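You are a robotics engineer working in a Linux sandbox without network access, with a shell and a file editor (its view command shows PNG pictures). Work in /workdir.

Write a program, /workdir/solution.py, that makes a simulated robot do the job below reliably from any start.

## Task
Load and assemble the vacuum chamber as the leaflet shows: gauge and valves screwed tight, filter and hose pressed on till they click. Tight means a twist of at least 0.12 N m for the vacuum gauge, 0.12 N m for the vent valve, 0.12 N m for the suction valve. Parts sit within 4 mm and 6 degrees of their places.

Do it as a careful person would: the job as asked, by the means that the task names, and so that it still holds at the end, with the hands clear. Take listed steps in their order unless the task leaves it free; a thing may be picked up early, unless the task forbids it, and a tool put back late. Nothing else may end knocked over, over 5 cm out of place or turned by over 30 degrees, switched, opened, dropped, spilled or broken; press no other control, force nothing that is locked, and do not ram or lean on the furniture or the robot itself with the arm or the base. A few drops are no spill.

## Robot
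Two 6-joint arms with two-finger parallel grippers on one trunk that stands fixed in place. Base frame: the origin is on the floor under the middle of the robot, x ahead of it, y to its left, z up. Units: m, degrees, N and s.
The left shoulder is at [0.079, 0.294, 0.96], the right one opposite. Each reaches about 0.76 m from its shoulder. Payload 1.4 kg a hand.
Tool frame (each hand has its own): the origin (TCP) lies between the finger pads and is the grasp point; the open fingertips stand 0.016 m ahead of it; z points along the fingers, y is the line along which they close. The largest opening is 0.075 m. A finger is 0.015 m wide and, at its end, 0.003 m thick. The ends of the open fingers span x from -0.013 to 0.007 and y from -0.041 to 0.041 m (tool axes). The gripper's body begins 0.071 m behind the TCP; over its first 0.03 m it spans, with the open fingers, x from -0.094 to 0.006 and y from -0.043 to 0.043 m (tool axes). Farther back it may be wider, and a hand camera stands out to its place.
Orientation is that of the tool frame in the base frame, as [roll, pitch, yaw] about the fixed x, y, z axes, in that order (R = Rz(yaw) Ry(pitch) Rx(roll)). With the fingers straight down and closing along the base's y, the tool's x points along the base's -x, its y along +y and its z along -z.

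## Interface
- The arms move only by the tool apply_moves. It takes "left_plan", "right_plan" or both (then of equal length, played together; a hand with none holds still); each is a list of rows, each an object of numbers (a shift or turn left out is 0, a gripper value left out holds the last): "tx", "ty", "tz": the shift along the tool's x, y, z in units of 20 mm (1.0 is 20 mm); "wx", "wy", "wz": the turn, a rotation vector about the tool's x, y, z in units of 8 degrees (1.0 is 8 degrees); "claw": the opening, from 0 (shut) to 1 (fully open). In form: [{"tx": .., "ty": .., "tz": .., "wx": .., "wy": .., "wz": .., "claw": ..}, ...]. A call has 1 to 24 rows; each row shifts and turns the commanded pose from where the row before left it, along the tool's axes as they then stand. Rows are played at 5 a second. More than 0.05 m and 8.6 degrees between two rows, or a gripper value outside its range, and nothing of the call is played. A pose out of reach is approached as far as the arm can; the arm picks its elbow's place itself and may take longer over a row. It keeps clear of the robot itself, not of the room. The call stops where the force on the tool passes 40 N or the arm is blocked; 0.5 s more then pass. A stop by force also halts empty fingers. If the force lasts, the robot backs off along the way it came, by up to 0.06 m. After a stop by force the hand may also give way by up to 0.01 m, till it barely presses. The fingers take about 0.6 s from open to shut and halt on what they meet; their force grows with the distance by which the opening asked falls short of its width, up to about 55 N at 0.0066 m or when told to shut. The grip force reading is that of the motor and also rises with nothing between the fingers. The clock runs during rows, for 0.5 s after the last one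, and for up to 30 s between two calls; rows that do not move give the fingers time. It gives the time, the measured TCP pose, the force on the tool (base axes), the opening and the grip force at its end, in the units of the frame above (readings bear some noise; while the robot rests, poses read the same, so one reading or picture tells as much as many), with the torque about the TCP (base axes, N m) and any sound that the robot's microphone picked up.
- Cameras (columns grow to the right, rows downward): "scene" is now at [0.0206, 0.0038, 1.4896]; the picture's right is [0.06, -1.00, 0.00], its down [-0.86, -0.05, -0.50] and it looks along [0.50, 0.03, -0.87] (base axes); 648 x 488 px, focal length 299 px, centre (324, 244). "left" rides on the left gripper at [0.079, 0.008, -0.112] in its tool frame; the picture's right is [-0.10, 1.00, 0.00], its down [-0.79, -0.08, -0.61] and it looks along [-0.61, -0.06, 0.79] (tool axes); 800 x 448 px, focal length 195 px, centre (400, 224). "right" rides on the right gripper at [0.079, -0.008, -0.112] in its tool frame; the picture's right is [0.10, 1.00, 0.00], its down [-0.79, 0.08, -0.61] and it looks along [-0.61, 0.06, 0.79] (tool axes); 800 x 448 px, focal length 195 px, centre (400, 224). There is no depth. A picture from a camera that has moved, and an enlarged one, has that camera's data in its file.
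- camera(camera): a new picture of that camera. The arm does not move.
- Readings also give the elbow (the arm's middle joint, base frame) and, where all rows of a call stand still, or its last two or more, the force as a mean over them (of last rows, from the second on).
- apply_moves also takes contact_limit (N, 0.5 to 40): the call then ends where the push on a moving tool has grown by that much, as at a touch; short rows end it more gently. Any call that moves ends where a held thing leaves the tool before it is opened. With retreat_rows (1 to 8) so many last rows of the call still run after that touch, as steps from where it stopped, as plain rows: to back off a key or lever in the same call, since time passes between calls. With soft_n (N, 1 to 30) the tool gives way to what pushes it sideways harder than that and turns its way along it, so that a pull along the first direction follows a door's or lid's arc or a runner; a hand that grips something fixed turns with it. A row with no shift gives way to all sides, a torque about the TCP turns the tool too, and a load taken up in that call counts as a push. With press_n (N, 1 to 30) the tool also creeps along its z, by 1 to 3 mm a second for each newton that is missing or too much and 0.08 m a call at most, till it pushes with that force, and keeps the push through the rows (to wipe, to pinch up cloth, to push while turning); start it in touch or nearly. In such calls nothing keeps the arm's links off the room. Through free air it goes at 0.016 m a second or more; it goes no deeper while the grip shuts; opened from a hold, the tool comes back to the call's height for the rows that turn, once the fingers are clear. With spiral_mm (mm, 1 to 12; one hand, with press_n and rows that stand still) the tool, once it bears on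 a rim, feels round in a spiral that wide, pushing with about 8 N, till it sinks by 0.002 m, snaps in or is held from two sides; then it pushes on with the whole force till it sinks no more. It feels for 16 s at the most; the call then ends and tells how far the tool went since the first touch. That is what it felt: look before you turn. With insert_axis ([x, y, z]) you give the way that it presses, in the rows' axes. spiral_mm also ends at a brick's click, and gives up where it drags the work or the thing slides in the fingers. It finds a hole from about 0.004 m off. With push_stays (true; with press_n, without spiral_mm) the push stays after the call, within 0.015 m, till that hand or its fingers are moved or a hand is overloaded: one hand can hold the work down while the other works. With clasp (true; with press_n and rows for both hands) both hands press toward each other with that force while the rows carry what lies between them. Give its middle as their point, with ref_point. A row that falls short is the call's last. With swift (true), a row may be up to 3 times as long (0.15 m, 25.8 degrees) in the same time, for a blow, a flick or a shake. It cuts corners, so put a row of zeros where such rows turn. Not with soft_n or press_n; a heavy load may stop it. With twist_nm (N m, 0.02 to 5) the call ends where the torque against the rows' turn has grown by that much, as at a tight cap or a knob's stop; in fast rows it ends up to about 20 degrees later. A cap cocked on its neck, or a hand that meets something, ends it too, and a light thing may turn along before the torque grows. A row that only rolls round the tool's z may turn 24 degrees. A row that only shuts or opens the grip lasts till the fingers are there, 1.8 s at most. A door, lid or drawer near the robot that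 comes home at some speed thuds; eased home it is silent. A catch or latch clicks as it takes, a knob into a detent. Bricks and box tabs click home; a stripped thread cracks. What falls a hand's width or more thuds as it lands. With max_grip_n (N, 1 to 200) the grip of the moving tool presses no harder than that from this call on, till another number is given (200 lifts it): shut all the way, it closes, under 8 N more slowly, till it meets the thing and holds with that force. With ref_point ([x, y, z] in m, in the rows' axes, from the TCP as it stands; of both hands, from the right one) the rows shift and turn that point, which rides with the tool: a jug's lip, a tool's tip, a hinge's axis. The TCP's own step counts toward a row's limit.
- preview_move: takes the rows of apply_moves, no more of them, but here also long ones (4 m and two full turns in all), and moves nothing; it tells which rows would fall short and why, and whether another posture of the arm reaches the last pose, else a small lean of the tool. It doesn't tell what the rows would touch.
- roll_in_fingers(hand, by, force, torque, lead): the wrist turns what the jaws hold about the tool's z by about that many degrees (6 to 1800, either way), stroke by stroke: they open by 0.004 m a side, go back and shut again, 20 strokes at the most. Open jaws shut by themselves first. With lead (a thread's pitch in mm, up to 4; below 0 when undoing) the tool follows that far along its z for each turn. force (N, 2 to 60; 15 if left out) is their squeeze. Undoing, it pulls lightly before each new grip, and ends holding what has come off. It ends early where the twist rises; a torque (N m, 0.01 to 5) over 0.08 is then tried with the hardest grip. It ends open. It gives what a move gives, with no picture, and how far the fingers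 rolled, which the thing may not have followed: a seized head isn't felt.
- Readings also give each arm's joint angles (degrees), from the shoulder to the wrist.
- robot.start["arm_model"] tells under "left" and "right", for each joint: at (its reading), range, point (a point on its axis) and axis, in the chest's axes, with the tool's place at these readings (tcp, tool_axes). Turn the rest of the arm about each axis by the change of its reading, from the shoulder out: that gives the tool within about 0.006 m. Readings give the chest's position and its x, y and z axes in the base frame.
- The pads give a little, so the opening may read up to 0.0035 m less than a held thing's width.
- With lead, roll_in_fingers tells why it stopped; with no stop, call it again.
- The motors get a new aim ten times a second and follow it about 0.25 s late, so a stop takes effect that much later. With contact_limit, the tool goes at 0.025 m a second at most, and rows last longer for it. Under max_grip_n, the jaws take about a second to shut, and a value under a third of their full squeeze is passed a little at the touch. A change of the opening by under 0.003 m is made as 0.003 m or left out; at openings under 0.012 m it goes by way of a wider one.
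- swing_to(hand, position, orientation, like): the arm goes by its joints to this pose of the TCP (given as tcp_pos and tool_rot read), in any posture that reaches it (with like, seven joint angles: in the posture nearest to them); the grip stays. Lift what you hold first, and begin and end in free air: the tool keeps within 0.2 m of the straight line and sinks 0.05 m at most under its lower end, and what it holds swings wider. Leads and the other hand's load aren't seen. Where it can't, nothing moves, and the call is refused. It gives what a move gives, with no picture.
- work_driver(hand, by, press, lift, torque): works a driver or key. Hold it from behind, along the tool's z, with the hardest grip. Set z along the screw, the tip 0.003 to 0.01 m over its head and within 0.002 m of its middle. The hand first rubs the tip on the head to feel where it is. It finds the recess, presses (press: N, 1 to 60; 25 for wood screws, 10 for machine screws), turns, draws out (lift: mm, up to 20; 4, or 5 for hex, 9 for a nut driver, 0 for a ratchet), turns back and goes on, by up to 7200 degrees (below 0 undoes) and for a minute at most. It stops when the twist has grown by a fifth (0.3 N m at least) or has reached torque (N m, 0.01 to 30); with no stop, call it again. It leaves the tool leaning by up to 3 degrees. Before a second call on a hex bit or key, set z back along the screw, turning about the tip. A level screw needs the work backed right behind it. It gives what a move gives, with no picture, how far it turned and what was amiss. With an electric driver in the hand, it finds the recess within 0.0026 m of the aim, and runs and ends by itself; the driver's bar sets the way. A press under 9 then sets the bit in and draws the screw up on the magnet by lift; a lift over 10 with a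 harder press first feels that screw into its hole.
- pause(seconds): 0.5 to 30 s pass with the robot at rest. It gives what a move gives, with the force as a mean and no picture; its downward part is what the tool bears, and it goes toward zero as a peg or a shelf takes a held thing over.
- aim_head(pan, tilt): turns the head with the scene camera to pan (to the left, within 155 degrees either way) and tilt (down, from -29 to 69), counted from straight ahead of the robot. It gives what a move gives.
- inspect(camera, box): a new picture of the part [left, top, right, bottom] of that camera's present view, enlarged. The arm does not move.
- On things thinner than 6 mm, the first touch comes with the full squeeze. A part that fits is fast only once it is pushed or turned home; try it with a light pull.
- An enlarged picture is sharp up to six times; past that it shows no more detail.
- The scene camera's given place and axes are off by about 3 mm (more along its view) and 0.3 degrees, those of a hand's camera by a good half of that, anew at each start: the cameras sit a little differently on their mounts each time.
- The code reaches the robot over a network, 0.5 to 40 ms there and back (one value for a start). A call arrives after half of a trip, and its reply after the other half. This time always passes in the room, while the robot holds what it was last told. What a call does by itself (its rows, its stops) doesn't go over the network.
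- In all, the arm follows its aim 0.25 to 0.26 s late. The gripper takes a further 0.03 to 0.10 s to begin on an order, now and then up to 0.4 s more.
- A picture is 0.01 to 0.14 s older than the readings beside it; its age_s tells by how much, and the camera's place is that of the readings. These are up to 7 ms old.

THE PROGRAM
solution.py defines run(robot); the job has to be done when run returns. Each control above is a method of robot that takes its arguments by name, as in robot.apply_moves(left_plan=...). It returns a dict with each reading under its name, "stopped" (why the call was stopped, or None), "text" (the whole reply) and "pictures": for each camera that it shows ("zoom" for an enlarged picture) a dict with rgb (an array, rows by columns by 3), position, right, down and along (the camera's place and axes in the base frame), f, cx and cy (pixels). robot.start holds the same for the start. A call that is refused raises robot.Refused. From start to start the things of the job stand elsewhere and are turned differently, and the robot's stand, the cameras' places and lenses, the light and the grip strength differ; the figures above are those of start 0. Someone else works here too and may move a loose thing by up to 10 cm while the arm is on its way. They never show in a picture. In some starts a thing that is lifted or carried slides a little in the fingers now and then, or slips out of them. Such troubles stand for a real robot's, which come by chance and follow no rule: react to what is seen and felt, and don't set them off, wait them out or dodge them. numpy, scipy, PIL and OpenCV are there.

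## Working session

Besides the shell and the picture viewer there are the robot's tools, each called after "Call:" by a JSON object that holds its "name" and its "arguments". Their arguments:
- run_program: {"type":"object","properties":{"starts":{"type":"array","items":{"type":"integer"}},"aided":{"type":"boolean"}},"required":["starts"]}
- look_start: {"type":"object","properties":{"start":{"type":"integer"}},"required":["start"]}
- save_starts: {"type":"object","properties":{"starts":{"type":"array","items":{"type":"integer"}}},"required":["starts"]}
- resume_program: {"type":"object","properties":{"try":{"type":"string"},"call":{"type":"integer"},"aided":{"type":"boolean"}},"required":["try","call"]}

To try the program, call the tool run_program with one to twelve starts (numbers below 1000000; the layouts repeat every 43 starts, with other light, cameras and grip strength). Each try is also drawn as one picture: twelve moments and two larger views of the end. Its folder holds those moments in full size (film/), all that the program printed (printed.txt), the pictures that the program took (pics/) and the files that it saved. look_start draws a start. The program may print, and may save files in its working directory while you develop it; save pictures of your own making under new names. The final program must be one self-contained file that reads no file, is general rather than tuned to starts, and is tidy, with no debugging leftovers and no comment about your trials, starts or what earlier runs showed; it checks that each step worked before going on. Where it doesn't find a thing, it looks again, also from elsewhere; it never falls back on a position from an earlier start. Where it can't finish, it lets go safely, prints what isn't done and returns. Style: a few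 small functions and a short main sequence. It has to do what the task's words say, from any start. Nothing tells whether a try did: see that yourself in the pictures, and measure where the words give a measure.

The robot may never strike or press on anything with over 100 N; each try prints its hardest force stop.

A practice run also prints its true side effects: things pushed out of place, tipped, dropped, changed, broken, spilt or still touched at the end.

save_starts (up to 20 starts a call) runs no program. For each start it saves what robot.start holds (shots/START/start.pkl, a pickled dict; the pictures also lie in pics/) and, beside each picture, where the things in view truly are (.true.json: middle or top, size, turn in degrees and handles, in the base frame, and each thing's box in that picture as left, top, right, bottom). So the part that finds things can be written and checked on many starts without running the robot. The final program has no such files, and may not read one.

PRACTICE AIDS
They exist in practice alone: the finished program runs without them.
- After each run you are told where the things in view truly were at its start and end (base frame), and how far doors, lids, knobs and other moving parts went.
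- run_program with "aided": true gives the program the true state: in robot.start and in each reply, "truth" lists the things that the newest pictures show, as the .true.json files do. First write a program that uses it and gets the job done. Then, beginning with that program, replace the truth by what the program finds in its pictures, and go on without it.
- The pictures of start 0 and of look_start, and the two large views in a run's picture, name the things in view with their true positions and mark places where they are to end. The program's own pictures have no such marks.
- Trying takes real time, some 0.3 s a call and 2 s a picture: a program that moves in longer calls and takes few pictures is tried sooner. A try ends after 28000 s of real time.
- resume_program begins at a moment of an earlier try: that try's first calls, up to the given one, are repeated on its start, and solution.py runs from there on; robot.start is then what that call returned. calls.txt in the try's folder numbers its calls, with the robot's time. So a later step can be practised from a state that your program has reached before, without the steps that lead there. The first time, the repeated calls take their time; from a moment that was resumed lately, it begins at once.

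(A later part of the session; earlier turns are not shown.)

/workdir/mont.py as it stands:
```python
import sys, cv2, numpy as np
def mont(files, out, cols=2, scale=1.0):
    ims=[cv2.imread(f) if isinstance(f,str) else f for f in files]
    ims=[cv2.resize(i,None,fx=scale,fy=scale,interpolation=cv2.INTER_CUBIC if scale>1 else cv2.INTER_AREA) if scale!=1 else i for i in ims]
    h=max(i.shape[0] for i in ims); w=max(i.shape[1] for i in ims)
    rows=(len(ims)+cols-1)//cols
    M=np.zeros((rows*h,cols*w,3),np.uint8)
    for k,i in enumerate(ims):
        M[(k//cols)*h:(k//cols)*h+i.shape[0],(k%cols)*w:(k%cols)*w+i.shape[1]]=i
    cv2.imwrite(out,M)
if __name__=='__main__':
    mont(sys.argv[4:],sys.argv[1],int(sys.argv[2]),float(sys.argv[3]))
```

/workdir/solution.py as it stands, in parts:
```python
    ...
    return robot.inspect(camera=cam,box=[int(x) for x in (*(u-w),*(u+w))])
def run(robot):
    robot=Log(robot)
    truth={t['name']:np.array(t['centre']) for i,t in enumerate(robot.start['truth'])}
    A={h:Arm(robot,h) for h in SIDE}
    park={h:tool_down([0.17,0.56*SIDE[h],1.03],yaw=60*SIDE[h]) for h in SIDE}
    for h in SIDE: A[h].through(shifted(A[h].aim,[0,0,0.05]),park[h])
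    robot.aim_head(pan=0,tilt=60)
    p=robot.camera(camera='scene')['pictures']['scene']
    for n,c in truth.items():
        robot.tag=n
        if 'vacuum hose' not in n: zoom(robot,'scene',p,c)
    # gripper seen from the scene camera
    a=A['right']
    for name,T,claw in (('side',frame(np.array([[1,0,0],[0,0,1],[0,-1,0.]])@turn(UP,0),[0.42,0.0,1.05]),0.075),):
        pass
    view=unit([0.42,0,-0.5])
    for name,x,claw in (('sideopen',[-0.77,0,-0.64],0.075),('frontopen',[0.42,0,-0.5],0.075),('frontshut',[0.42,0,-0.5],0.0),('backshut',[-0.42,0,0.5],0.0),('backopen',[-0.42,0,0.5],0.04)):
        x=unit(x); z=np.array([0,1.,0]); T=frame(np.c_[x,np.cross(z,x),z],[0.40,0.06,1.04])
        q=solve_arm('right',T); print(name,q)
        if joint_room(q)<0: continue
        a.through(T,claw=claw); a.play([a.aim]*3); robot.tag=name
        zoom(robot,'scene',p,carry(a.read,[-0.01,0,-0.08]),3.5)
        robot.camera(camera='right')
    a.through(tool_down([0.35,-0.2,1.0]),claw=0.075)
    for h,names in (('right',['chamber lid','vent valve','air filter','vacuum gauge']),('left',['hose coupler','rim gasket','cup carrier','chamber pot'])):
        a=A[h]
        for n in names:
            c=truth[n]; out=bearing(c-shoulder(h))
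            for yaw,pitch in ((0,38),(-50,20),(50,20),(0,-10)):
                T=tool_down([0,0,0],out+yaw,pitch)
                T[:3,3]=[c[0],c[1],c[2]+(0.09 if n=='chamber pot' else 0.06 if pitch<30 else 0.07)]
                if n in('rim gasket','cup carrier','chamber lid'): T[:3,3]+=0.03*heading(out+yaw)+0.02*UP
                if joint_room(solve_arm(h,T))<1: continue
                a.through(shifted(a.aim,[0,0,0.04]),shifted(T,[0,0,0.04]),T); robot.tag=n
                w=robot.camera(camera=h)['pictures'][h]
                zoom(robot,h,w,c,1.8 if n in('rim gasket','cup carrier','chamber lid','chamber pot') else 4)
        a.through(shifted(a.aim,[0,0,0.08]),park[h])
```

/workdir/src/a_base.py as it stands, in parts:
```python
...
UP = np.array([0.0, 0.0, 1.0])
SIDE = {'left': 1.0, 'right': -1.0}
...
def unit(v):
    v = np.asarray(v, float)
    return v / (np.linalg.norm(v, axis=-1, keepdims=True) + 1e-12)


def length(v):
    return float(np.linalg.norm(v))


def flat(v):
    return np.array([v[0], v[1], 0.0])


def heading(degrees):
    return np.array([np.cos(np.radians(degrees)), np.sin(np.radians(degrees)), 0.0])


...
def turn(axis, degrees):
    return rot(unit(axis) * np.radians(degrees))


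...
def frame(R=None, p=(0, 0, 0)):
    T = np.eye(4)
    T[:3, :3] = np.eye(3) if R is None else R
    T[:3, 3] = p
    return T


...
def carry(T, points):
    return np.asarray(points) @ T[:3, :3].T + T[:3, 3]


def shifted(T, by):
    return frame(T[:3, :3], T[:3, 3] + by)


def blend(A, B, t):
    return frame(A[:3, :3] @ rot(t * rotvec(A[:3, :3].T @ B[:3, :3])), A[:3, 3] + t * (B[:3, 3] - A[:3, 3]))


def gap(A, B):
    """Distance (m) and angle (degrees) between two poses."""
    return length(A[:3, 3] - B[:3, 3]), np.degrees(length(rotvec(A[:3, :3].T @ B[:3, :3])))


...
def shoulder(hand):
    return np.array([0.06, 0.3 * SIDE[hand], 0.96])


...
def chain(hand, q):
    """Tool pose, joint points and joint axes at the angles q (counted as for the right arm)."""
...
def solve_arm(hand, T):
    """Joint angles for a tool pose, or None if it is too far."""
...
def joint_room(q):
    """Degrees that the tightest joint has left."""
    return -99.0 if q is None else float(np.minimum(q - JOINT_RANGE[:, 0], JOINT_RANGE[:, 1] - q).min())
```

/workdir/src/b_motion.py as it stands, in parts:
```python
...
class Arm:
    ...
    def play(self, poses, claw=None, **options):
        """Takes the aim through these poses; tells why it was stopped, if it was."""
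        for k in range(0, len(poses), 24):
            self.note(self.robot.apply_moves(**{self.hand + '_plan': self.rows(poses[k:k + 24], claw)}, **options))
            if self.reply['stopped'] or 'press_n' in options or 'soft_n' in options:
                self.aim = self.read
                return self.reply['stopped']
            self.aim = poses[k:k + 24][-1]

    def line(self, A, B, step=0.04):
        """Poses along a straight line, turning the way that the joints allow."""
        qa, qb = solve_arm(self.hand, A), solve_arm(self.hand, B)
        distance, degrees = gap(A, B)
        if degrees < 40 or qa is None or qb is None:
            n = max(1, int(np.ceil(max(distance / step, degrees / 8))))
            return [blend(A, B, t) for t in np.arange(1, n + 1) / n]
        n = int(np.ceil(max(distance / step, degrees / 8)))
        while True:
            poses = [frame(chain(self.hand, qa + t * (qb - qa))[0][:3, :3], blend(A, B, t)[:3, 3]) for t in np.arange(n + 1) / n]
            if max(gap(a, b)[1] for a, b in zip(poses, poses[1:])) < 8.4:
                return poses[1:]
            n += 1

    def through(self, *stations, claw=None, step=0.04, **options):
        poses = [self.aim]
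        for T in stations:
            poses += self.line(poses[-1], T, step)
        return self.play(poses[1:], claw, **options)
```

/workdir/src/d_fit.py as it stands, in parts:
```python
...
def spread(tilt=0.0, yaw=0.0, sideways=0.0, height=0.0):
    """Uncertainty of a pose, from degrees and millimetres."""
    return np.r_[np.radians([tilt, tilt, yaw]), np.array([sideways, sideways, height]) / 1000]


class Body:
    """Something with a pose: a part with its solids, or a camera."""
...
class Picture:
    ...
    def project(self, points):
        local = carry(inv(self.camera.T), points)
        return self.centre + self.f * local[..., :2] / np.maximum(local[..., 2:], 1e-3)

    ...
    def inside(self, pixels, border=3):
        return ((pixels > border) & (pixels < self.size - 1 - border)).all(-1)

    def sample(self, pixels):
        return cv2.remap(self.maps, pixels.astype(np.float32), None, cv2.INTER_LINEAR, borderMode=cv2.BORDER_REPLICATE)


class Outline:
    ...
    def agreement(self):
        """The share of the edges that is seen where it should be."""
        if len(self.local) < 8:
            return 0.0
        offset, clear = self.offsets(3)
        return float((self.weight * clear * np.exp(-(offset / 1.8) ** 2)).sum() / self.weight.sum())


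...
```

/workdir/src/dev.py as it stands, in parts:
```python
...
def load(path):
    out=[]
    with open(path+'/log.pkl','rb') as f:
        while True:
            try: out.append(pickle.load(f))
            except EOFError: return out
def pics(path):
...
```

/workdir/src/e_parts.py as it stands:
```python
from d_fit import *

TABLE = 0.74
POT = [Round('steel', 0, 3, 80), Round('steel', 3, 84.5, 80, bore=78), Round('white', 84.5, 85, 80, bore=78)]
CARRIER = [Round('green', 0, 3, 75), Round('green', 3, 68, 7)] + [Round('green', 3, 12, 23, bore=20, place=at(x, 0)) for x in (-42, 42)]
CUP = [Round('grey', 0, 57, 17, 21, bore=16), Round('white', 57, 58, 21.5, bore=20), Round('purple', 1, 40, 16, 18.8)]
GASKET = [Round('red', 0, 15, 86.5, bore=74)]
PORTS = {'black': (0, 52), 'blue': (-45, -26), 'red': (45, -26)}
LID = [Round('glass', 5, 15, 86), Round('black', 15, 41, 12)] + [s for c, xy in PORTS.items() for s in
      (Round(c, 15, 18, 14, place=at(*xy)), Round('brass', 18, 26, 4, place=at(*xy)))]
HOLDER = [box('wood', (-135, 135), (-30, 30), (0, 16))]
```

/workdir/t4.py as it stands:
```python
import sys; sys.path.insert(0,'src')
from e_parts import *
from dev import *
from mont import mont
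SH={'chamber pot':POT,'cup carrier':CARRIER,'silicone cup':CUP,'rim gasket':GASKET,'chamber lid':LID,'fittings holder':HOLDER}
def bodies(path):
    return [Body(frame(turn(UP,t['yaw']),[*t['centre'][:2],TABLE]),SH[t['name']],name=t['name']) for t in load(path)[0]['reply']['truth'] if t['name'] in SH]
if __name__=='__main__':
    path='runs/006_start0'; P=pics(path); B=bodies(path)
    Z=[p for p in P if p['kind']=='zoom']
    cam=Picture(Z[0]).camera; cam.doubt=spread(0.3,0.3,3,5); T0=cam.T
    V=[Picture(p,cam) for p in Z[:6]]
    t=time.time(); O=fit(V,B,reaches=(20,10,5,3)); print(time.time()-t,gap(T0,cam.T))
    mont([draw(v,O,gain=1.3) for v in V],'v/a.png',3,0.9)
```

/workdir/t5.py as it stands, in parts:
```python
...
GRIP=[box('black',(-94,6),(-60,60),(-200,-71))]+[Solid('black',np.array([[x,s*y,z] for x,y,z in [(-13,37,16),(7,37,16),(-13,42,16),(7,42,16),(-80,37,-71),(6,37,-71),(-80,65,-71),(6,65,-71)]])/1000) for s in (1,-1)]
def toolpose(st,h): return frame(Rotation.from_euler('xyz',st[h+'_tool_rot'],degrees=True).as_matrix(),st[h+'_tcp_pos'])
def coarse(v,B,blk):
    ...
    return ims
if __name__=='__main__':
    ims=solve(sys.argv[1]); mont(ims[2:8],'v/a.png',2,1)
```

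View /workdir/v/a.png

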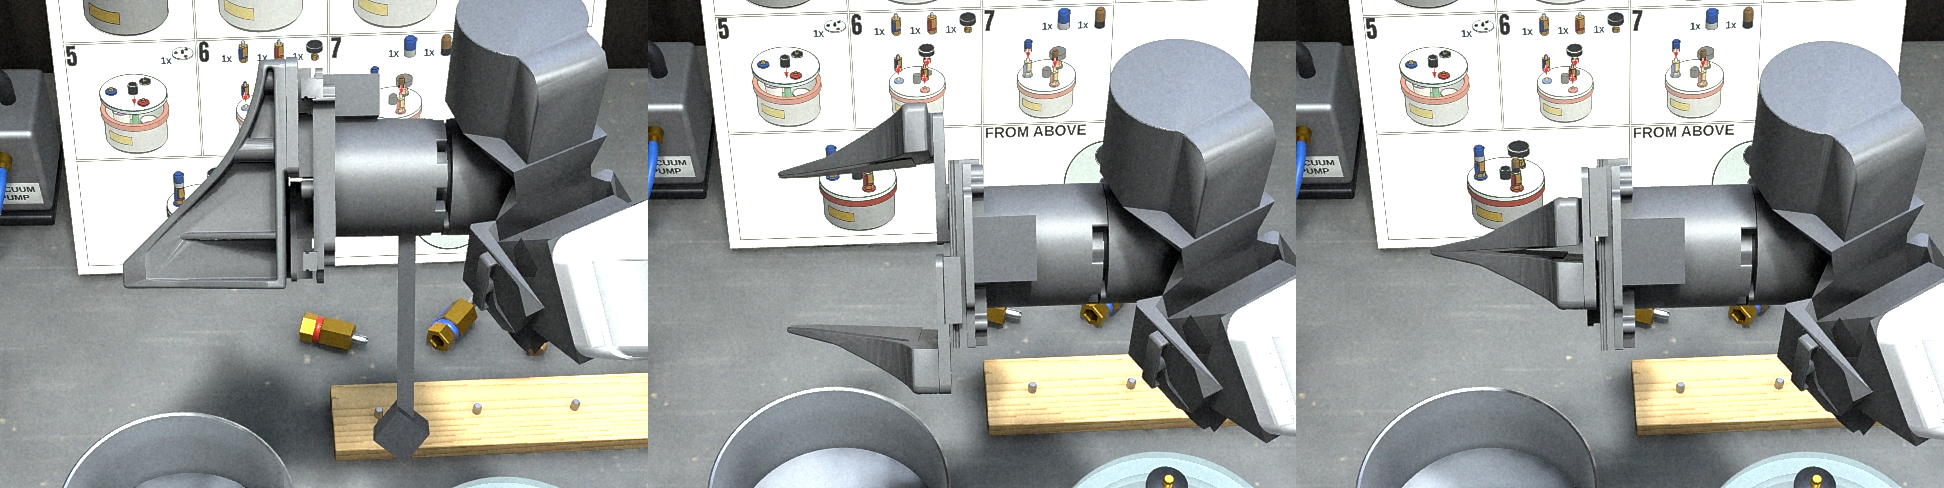

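View /workdir/v/b.png

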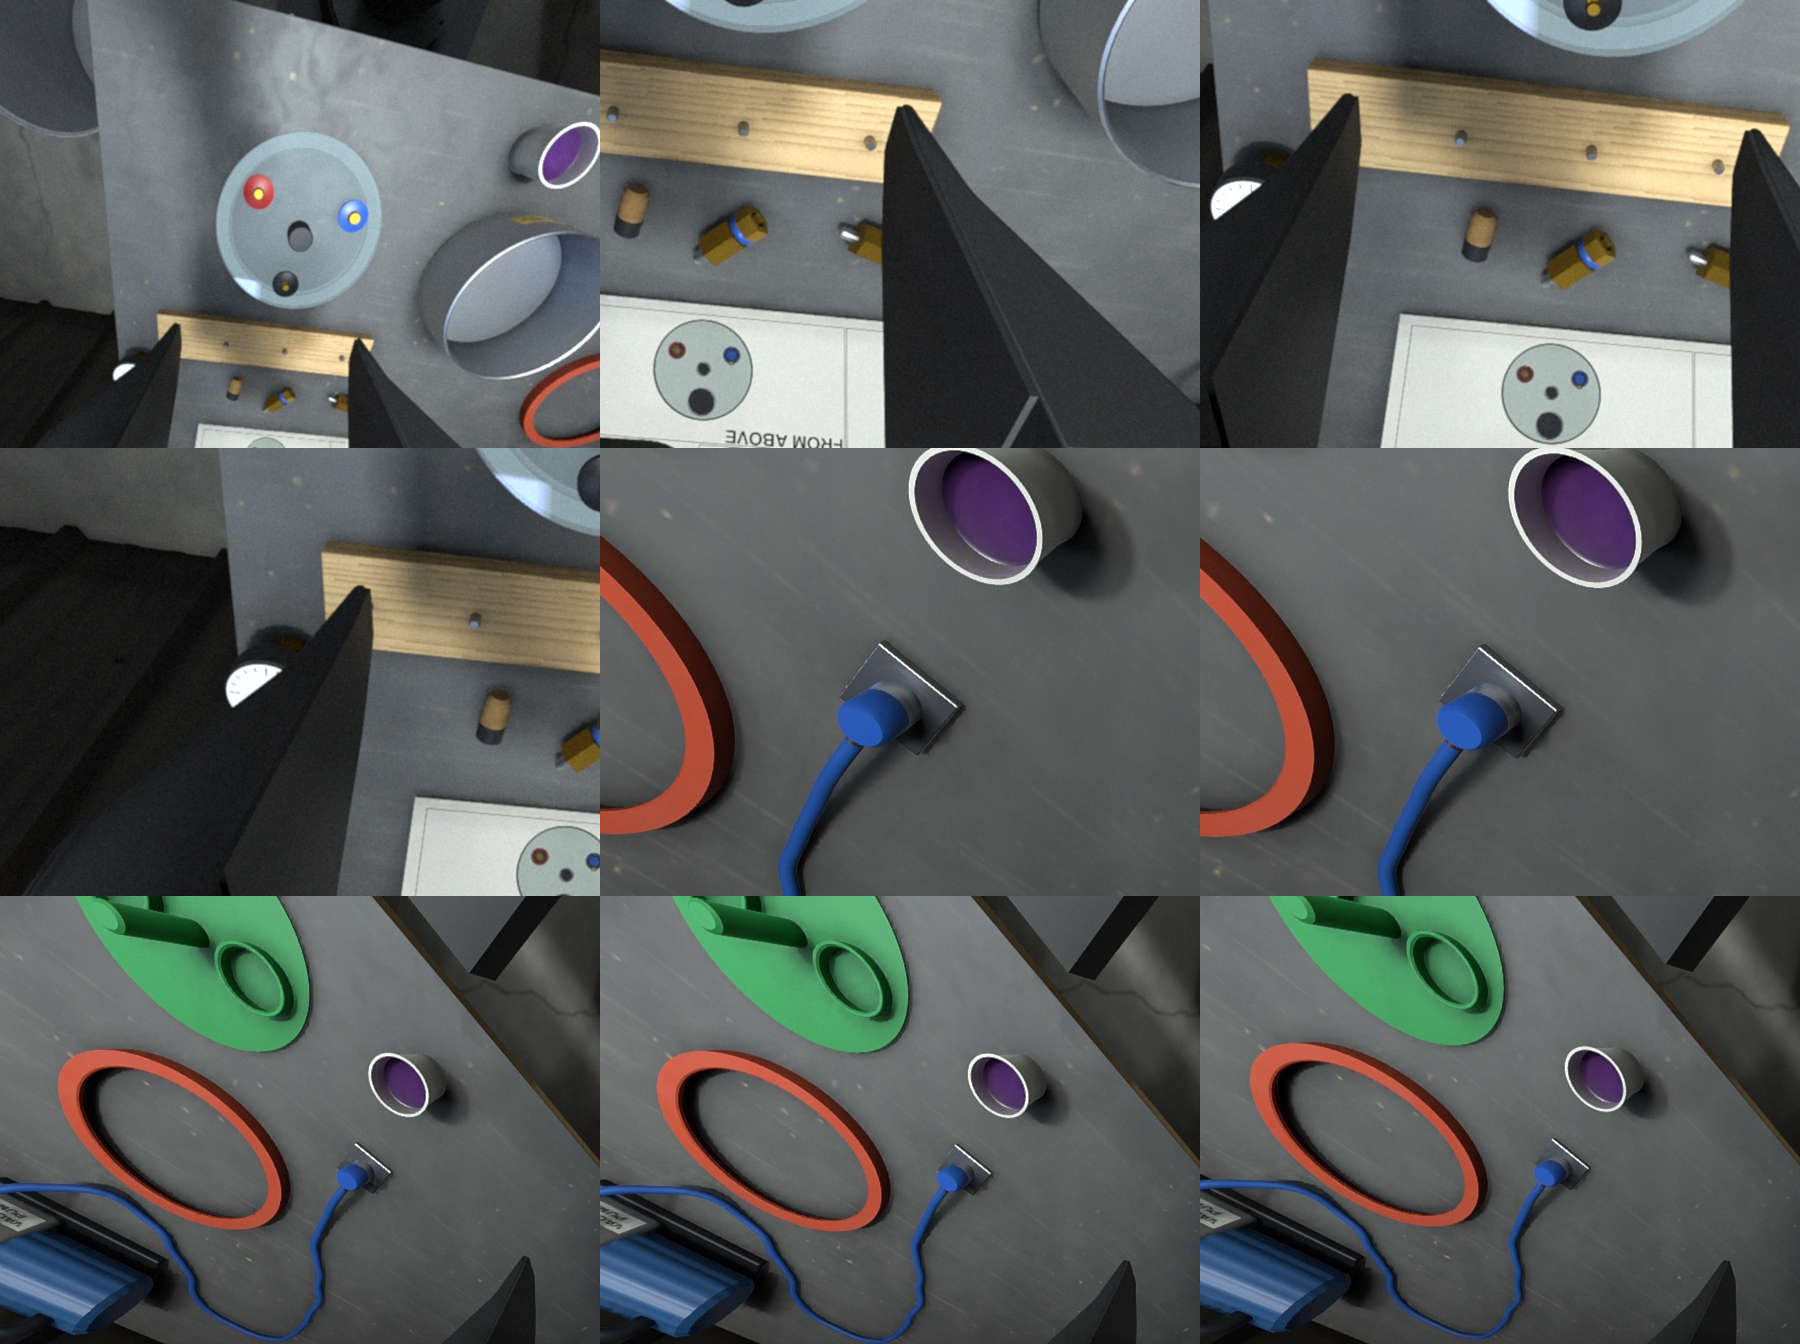

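```bash
cd /workdir; python3 - <<'EOF'
import sys; sys.path.insert(0,'src')
from dev import *
for e in load('runs/007_start4'):
    if e['call']=='apply_moves' and 25<e['n']<75:
        r=e['reply']; h='left' if 'left_plan' in e['args'] else 'right'
        print(e['n'],len(e['args'][h+'_plan']),r['time_s'],r['stopped'],r[h+'_tcp_pos'],r[h+'_tool_rot'],[l for l in r['text'].split('\n') if not l.startswith(('left_','right_','chest','head','time'))][:2] if e['n']<36 else '')
        if e['n']==29: print(e['args'][h+'_plan'][:3])
EOF
```

```text
28 19 23.3 None [0.3485, -0.1986, 1.0017] [179.5, 0.0, -179.2] ["right joints allow a turn about the tool's z of: [100.0, -140.0]"]
29 10 24.2 None [0.3493, -0.1994, 1.0222] [179.6, 0.3, -179.4] ['right hand out of reach, approached as far as the arm can: row 2 (row 2: joint 4 at its end (1 is at the shoulder); short by 0.019 m and 0.0 degrees)', "right joints allow a turn about the tool's z of: [100.0, -140.0]"]
[{'tx': -0.0, 'ty': 0.0, 'tz': -1.0, 'wx': 0.0, 'wy': 0.0, 'wz': 0.0}, {'tx': -0.0, 'ty': 0.0, 'tz': -1.0, 'wx': 0.0, 'wy': 0.0, 'wz': 0.0}, {'tx': -0.32795, 'ty': 0.40265, 'tz': 1.25, 'wx': -0.21706, 'wy': -0.7615, 'wz': -0.50456}]
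32 11 25.0 None [0.3505, -0.1995, 1.0229] [179.5, 0.3, -179.5] ['right hand out of reach, approached as far as the arm can: row 1 (row 1: joint 4 at its end (1 is at the shoulder); short by 0.019 m and 0.0 degrees)', "right joints allow a turn about the tool's z of: [100.0, -140.0]"]
35 17 25.8 None [0.3506, -0.1997, 1.0233] [179.6, 0.3, -179.5] ['right hand out of reach, approached as far as the arm can: row 1 (row 1: joint 4 at its end (1 is at the shoulder); short by 0.019 m and 0.0 degrees)', "right joints allow a turn about the tool's z of: [100.0, -140.0]"]
38 12 26.6 None [0.3519, -0.1994, 1.0231] [179.5, 0.6, -179.6] 
41 11 27.4 None [0.3515, -0.1994, 1.0233] [179.5, 0.5, -179.6] 
44 9 28.1 None [0.3516, -0.1996, 1.0233] [179.5, 0.5, -179.6] 
47 11 28.9 None [0.3526, -0.1995, 1.0253] [179.4, 0.9, -179.6] 
50 17 29.7 None [0.3528, -0.2, 1.0258] [179.4, 0.9, -179.7] 
53 13 30.5 None [0.3538, -0.1999, 1.0257] [179.4, 1.1, -179.8] 
56 11 31.3 None [0.3544, -0.2003, 1.0263] [179.3, 1.3, -179.8] 
59 17 32.1 None [0.3555, -0.2001, 1.0285] [179.2, 1.6, -179.8] 
62 16 32.9 None [0.3553, -0.2004, 1.029] [179.2, 1.6, -179.8] 
63 13 33.6 None [0.1694, 0.5586, 1.029] [179.7, 0.5, -120.1] 
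66 11 34.4 None [0.1702, 0.5591, 1.029] [-180.0, 0.4, -120.0] 
69 17 35.2 None [0.1702, 0.5591, 1.029] [179.9, 0.3, -120.0] 
72 12 36.0 None [0.1706, 0.56, 1.03] [179.9, 0.5, -120.0] 
```

```bash
cd /workdir; python3 - <<'EOF'
s=open('src/b_motion.py').read()
s=s.replace("""            if self.reply['stopped'] or 'press_n' in options or 'soft_n' in options:
                self.aim = self.read
                return self.reply['stopped']
""","""            stopped = self.reply['stopped'] or ('out of reach' if 'out of reach' in self.reply['text'] else None)
            if stopped or 'press_n' in options or 'soft_n' in options:
                self.aim = self.read
                return stopped
""")
s=s[:s.index('    def line(self')]+'''    def straight(self, goal, step=0.04, claw=None, **options):
        distance, degrees = gap(self.aim, goal)
        n = max(1, int(np.ceil(max(distance / step, degrees / 8))))
        return self.play([blend(self.aim, goal, t) for t in np.arange(1, n + 1) / n], claw, **options)

    def by_joints(self, *stations, claw=None):
        return self.play(joint_path(self.hand, [solve_arm(self.hand, self.aim), *stations]), claw)


def joint_path(hand, stations, step=0.045):
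    """Tool poses, a row apart, on the way through these joint angles."""
    poses = []
    for a, b in zip(stations, stations[1:]):
        n = 1
        while True:
            part = [chain(hand, a + t * (b - a))[0] for t in np.arange(n + 1) / n]
            excess = max(max(d / step, w / 8.2) for d, w in map(gap, part, part[1:]))
            if excess <= 1:
                break
            n = max(n + 1, int(n * excess))
        poses += part[1:]
    return poses


def raised(hand, T, height):
    """Joint angles for the pose T moved up, with the fingers leaning outward as far as that needs."""
    outward = np.cross(unit(flat(T[:3, 3] - shoulder(hand))), UP)
    for lean in range(0, 60, 3):
        q = solve_arm(hand, frame(turn(outward, lean) @ T[:3, :3], T[:3, 3] + height * UP))
        if joint_room(q) > 1.5:
            return q
'''
open('src/b_motion.py','w').write(s)
s=open('solution.py').read()
a=s.index('    # gripper seen'); b=s.index('    for h,names')
s=s[:a]+s[b:]
s=s.replace("A[h].through(shifted(A[h].aim,[0,0,0.05]),park[h])","A[h].by_joints(PARK(h))").replace("a.through(shifted(a.aim,[0,0,0.08]),park[h])","a.by_joints(raised(h,a.aim,0.08),PARK(h))")
s=s.replace("a.through(shifted(a.aim,[0,0,0.04]),shifted(T,[0,0,0.04]),T)","print(a.by_joints(raised(h,a.aim,0.04),raised(h,T,0.04),solve_arm(h,T)),end=' ')")
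s=s.replace("def run(","def PARK(h): return np.array([65*SIDE[h],0,100,65,90,0.])\ndef run(")
open('solution.py','w').write(s)
EOF
```

```text
(no output)
```

Call:
{"name": "run_program", "arguments": {"starts": [4,29], "aided": true}}

```text
start 4: the program ran to its end; ended at 87 s after 95 calls; force stops 0; side effects: none; picture: runs/008_start4/film.png
truly, at the start (base frame, m): chamber pot middle [0.382, 0.069, 0.782], turned -90.0 degrees; cup carrier middle [0.328, 0.263, 0.774], turned -79.0 degrees; silicone cup middle [0.277, 0.427, 0.769], turned -133.0 degrees; silicone cup middle [0.254, 0.037, 0.769], turned 107.0 degrees; rim gasket middle [0.524, 0.311, 0.747], turned -89.0 degrees; chamber lid middle [0.362, -0.164, 0.76], turned -93.0 degrees; vacuum gauge middle [0.56, -0.333, 0.764], turned 44.0 degrees; vent valve middle [0.586, -0.044, 0.75], turned -18.0 degrees; suction valve middle [0.598, -0.14, 0.75], turned 50.0 degrees; air filter middle [0.584, -0.205, 0.749], turned 95.0 degrees; hose coupler middle [0.405, 0.435, 0.763], turned -90.0 degrees; fittings holder middle [0.507, -0.174, 0.752], turned -88.0 degrees; vacuum hose middle [0.649, 0.395, 0.754]
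truly, at the end (base frame, m): chamber pot middle [0.382, 0.069, 0.782], turned -90.0 degrees; cup carrier middle [0.328, 0.263, 0.774], turned -79.0 degrees; silicone cup middle [0.277, 0.427, 0.769], turned -133.0 degrees; silicone cup middle [0.254, 0.037, 0.769], turned 107.0 degrees; rim gasket middle [0.524, 0.311, 0.747], turned -89.0 degrees; chamber lid middle [0.362, -0.164, 0.76], turned -93.0 degrees; vacuum gauge middle [0.56, -0.333, 0.764], turned 44.0 degrees; vent valve middle [0.586, -0.044, 0.75], turned -18.0 degrees; suction valve middle [0.598, -0.14, 0.75], turned 50.0 degrees; air filter middle [0.584, -0.205, 0.749], turned 95.0 degrees; hose coupler middle [0.405, 0.435, 0.763], turned -90.0 degrees; glue bottle middle [-0.05, -0.87, 0.987], turned -80.0 degrees
None None None None None None None None None None None None None None None None None None None None None None None None None None

start 29: the program ran to its end; ended at 95 s after 105 calls; force stops 0; side effects: none; picture: runs/008_start29/film.png
truly, at the start (base frame, m): chamber pot middle [0.444, 0.024, 0.782], turned -87.0 degrees; cup carrier middle [0.316, 0.253, 0.774], turned -165.0 degrees; silicone cup middle [0.277, 0.114, 0.769], turned -96.0 degrees; silicone cup middle [0.258, -0.083, 0.769], turned -93.0 degrees; rim gasket middle [0.52, 0.24, 0.747], turned -90.0 degrees; chamber lid middle [0.291, -0.282, 0.76], turned 67.0 degrees; vacuum gauge middle [0.416, -0.117, 0.764], turned -29.0 degrees; vent valve middle [0.534, -0.379, 0.75], turned 109.0 degrees; suction valve middle [0.484, -0.332, 0.752], turned 32.0 degrees; air filter middle [0.473, -0.166, 0.749], turned 87.0 degrees; hose coupler middle [0.268, 0.437, 0.751], turned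 -131.0 degrees; vacuum hose middle [0.411, 0.279, 0.759]; vacuum pump middle [0.67, 0.226, 0.809], turned -88.0 degrees; fittings holder middle [0.551, -0.213, 0.752], turned -88.0 degrees
truly, at the end (base frame, m): chamber pot middle [0.444, 0.024, 0.782], turned -87.0 degrees; cup carrier middle [0.316, 0.253, 0.774], turned -165.0 degrees; silicone cup middle [0.277, 0.114, 0.769], turned -96.0 degrees; silicone cup middle [0.258, -0.083, 0.769], turned -93.0 degrees; rim gasket middle [0.52, 0.24, 0.747], turned -90.0 degrees; chamber lid middle [0.291, -0.282, 0.76], turned 67.0 degrees; vacuum gauge middle [0.416, -0.117, 0.764], turned -29.0 degrees; vent valve middle [0.534, -0.379, 0.75], turned 109.0 degrees; suction valve middle [0.484, -0.332, 0.752], turned 32.0 degrees; air filter middle [0.473, -0.166, 0.749], turned 87.0 degrees; hose coupler middle [0.268, 0.437, 0.751], turned -131.0 degrees; glue bottle middle [-0.05, -0.92, 0.987], turned -80.0 degrees; vacuum hose middle [0.411, 0.279, 0.759]
None None None None None None None None None None None None None None None out of reach None None None None None None None None None None None None None
```

```bash
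cd /workdir; python3 - <<'EOF'
import sys; sys.path.insert(0,'src')
from dev import *
import cv2
from mont import mont
sel=[]
for r,want in (('runs/008_start4',{'chamber lid':[0],'rim gasket':[0],'cup carrier':[0],'hose coupler':[0],'vacuum gauge':[0],'vent valve':[0]}),('runs/008_start29',{'hose coupler':[0,1],'air filter':[0]})):
  H=[p for p in pics(r) if p['kind']=='zoom' and p['cam']!='scene']
  for k,ii in want.items():
    c=[p for p in H if p['tag']==k]
    sel+=[c[i] for i in ii]
mont([cv2.convertScaleAbs(p['rgb'][:,100:700,::-1],alpha=1.2) for p in sel],'v/b.png',3,1)
EOF
```

```text
(no output)
```

View /workdir/v/b.png

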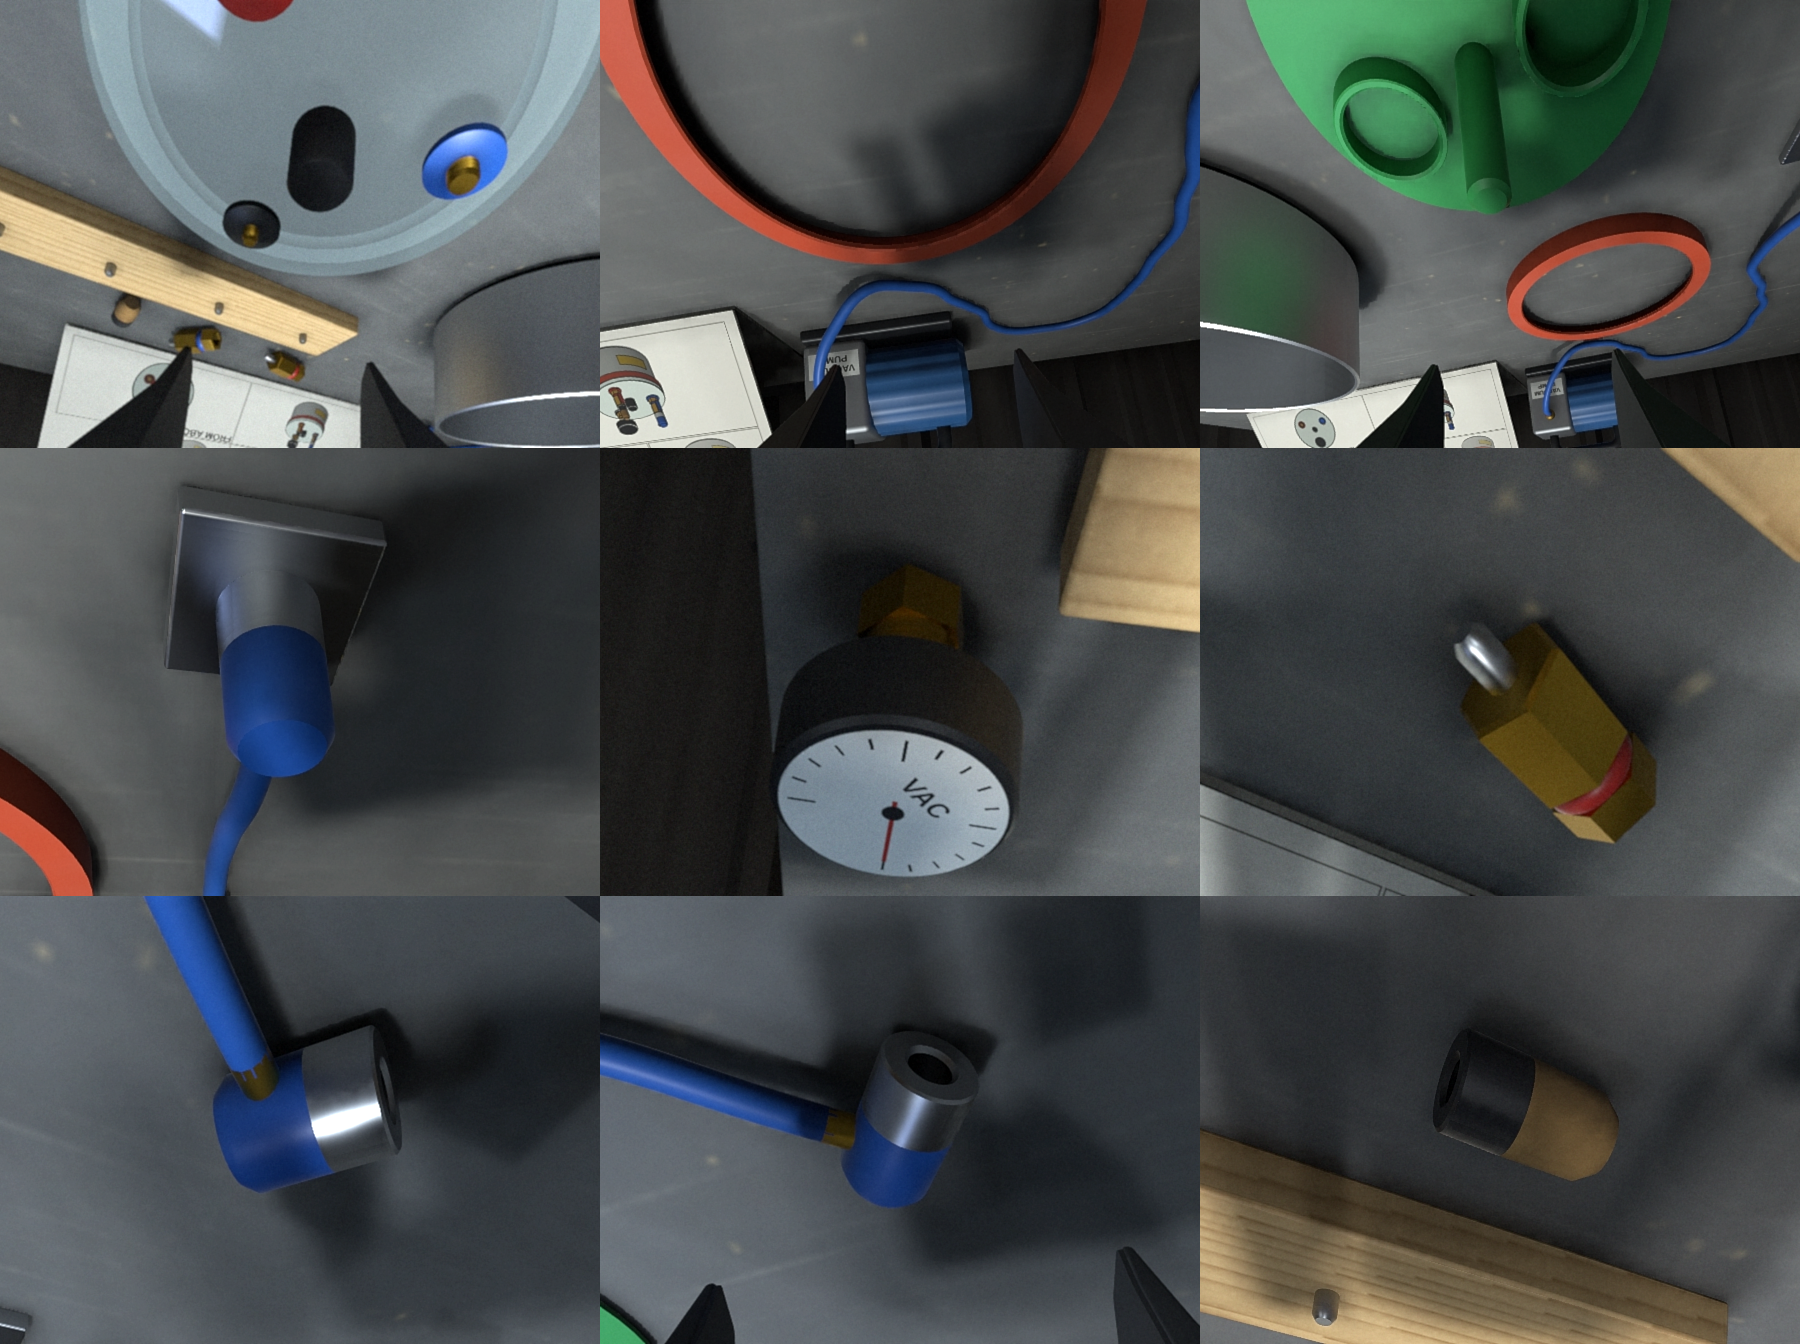

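```bash
cd /workdir; cat > t6.py <<'EOF'
from t5 import *
def bundle(path,extra=()):
    P=pics(path); B=bodies(path)
    cam=None; V=[]; hands=[]
    for p in P[3:]:
        if p['cam']=='scene' and p['kind']=='zoom':
            v=Picture(p,cam); cam=v.camera; v.tag=p['tag']; v.blk=[]; v.cam='scene'; V.append(v)
    cam.doubt=spread(0.3,0.3,3,5); fit(V,B,reaches=(20,10,5,3))
    for b in B: b.doubt=spread(0,1,1,0)
    cam.doubt=spread(); fit(V,B,reaches=(6,3,2))
    for b in B: b.doubt=spread()
    for i,p in enumerate(P):
        if p['kind'] not in SIDE or i<3: continue
        h=p['kind']; v=Picture(p); tool=toolpose(p['state'],h); mount=inv(tool)@v.camera.T
        blk=[Body(tool,GRIP)]; vs=[v]
        if i+1<len(P) and P[i+1]['kind']=='zoom' and P[i+1]['cam']==h: vs.append(Picture(P[i+1],v.camera))
        prev=[x for x in hands if x[0]==h]
        if prev: 
            v.camera.T=frame(prev[-1][2][:3,:3]@prev[-1][1][:3,:3].T@tool[:3,:3],tool[:3,3]+(prev[-1][2]-prev[-1][1])[:3,3])@mount; blk[0].T=v.camera.T@inv(mount)
        else: coarse(v,B,blk)
        v.camera.doubt=spread(3,3,10,10)
        for rr,w in (((16,12,8),vs[:1]),((5,3),vs[:1]),((5,3,2),vs)):
            blk[0].T=v.camera.T@inv(mount); O=fit(w,B,blk,rr)
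        ag=sum(o.agreement()*len(o.local) for o in O)/max(1,sum(len(o.local) for o in O))
        if ag<0.3: print('bad',p['n'],ag); continue
        hands.append((h,tool,v.camera.T@inv(mount),p['n'],ag))
        for x in vs: x.tag=p['tag']; x.blk=blk; x.cam=h; V.append(x)
    return B,V,hands
def hough(body,V,rs,zs,place=np.eye(4)):
    R,Z=np.meshgrid(rs,zs); acc=np.zeros(R.shape); cnt=1e-6
    T=body.T@place
    for v in V:
        dist=length(body.middle-v.camera.p)
        if v.f/dist<1300: continue
        for a in range(0,360,8):
            e=heading(a); X=carry(T,(R[...,None]*e+Z[...,None]*UP)/1000); u=v.project(X)
            if not v.inside(u).all(): continue
            t=unit(v.project(X+1e-4*T[:3,:3]@heading(a+90))-u); n=t[...,::-1]*[1,-1]
            g=np.linalg.norm(v.sample(u+0.7*n)-v.sample(u-0.7*n),axis=2)
            acc+=np.tanh(g*6); cnt+=1
    return acc/cnt
def show(H,rs,zs,name):
    im=cv2.applyColorMap(np.uint8(255*np.clip((H-H.min())/(np.ptp(H)+1e-9),0,1)),cv2.COLORMAP_INFERNO)
    k=min(400/im.shape[0],400/im.shape[1]); im=cv2.resize(im[::-1],None,fx=k,fy=k)
    mx=(H==ndimage.maximum_filter(H,7))&(H>H.mean()+0.8*H.std())
    print(name,'(r,z)',[(round(float(rs[j]),1),round(float(zs[i]),1),round(float(H[i,j]),2)) for i,j in sorted(zip(*np.nonzero(mx)),key=lambda x:-H[x])[:7]])
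    cv2.putText(im,name,(3,15),0,0.5,(255,255,255)); return im
if __name__=='__main__':
    ims=[]
    for path in sys.argv[1:]:
        B,V,hands=bundle(path); pickle.dump(hands,open(path+'/hands.pkl','wb')); pickle.dump((B,V),open('/tmp/'+path.split('/')[-1]+'.pkl','wb'))
        b={x.name:x for x in B}; ar=lambda a,b:np.arange(a,b,0.2)
        for name,n,rs,zs,pl in (('pot top','chamber pot',ar(72,86),ar(78,92),at(0,0)),('pot bot','chamber pot',ar(72,86),ar(-4,10),at(0,0)),('gasket','rim gasket',ar(70,90),ar(-3,18),at(0,0)),('lid','chamber lid',ar(66,90),ar(-3,22),at(0,0)),('knob','chamber lid',ar(6,18),ar(10,45),at(0,0)),('carr','cup carrier',ar(70,80),ar(-3,8),at(0,0)),('post','cup carrier',ar(2,12),ar(60,72),at(0,0)),('ring','cup carrier',ar(15,27),ar(0,18),at(42,0)),('cup','silicone cup',ar(12,26),ar(-3,62),at(0,0))):
            ims.append(show(hough(b[n],V,rs,zs,pl),rs,zs,name))
    mont(ims[:9],'v/a.png',5,0.8)
EOF
time python3 t6.py runs/008_start4 runs/008_start29
```

```text
bad 29 0.16664944234638004
pot top (r,z) [(77.4, 85.4, 0.64), (77.8, 84.4, 0.63), (79.8, 84.2, 0.55), (80.0, 85.0, 0.55)]
pot bot (r,z) [(78.8, 4.0, 0.5), (77.6, 6.0, 0.48)]
gasket (r,z) [(86.6, 15.2, 0.96), (73.6, 13.8, 0.9), (73.2, 11.8, 0.85), (78.6, 2.8, 0.67), (84.4, -3.0, 0.63)]
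lid (r,z) [(86.2, 14.8, 0.61), (86.4, 5.8, 0.38), (73.8, 5.6, 0.35), (72.0, -3.0, 0.27), (79.6, 21.6, 0.23), (72.2, 11.0, 0.23), (71.4, 14.4, 0.22)]
knob (r,z) [(12.6, 37.2, 0.77), (12.6, 15.8, 0.66), (12.8, 28.8, 0.5), (13.0, 26.8, 0.5), (12.8, 25.2, 0.5), (13.0, 24.0, 0.49)]
carr (r,z) [(75.2, 3.0, 0.82)]
post (r,z) [(7.6, 64.4, 0.55), (6.6, 66.4, 0.51)]
ring (r,z) [(19.8, 12.8, 0.82), (18.6, 6.0, 0.71), (21.0, 14.4, 0.71), (21.4, 10.2, 0.71), (21.6, 0.0, 0.71), (23.6, 4.2, 0.67), (22.8, 13.2, 0.67)]
cup (r,z) [(22.0, 59.0, 0.82), (22.0, 57.6, 0.81), (20.4, 58.0, 0.66), (18.6, 42.4, 0.6), (23.8, 58.0, 0.58), (17.2, 44.6, 0.53), (20.4, 39.0, 0.45)]
bad 70 0.0
bad 76 0.23486837094013596
pot top (r,z) [(78.2, 85.2, 0.68), (79.8, 83.8, 0.67), (76.8, 84.8, 0.56), (78.0, 87.2, 0.55), (82.2, 82.0, 0.4), (82.0, 80.8, 0.38)]
pot bot (r,z) [(78.6, 3.2, 0.49), (79.6, 1.8, 0.45), (79.4, 5.2, 0.41), (76.8, 7.4, 0.41), (80.4, 4.4, 0.39)]
gasket (r,z) [(86.8, 14.8, 0.94), (73.4, 11.4, 0.88), (73.8, 13.8, 0.87), (85.0, -3.0, 0.63), (79.4, 2.2, 0.61)]
lid (r,z) [(86.0, 14.8, 0.68), (86.2, 5.8, 0.45), (73.6, 5.8, 0.43), (71.2, -1.6, 0.3), (80.0, 21.8, 0.27), (84.6, 10.4, 0.25), (68.4, 11.6, 0.23)]
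knob (r,z) [(11.2, 40.2, 0.7), (12.8, 36.6, 0.7), (12.0, 38.8, 0.69), (12.8, 17.0, 0.6), (12.8, 29.4, 0.49), (13.0, 26.2, 0.48), (13.0, 22.6, 0.47)]
carr (r,z) [(75.2, 2.6, 0.85)]
post (r,z) [(8.2, 63.4, 0.53), (6.6, 65.8, 0.49)]
ring (r,z) [(19.6, 5.0, 0.82), (19.8, 12.8, 0.82), (21.6, 0.0, 0.8), (21.2, 9.2, 0.78), (23.4, 5.0, 0.72), (18.8, 9.6, 0.67), (23.0, 14.6, 0.66)]
cup (r,z) [(20.8, 60.4, 0.85), (22.2, 56.4, 0.79), (23.0, 60.0, 0.79), (18.8, 45.8, 0.7), (22.0, 61.8, 0.67), (17.8, 49.2, 0.58), (18.0, 43.2, 0.5)]
real	0m48.483s
user	0m48.045s
sys	0m1.530s
```

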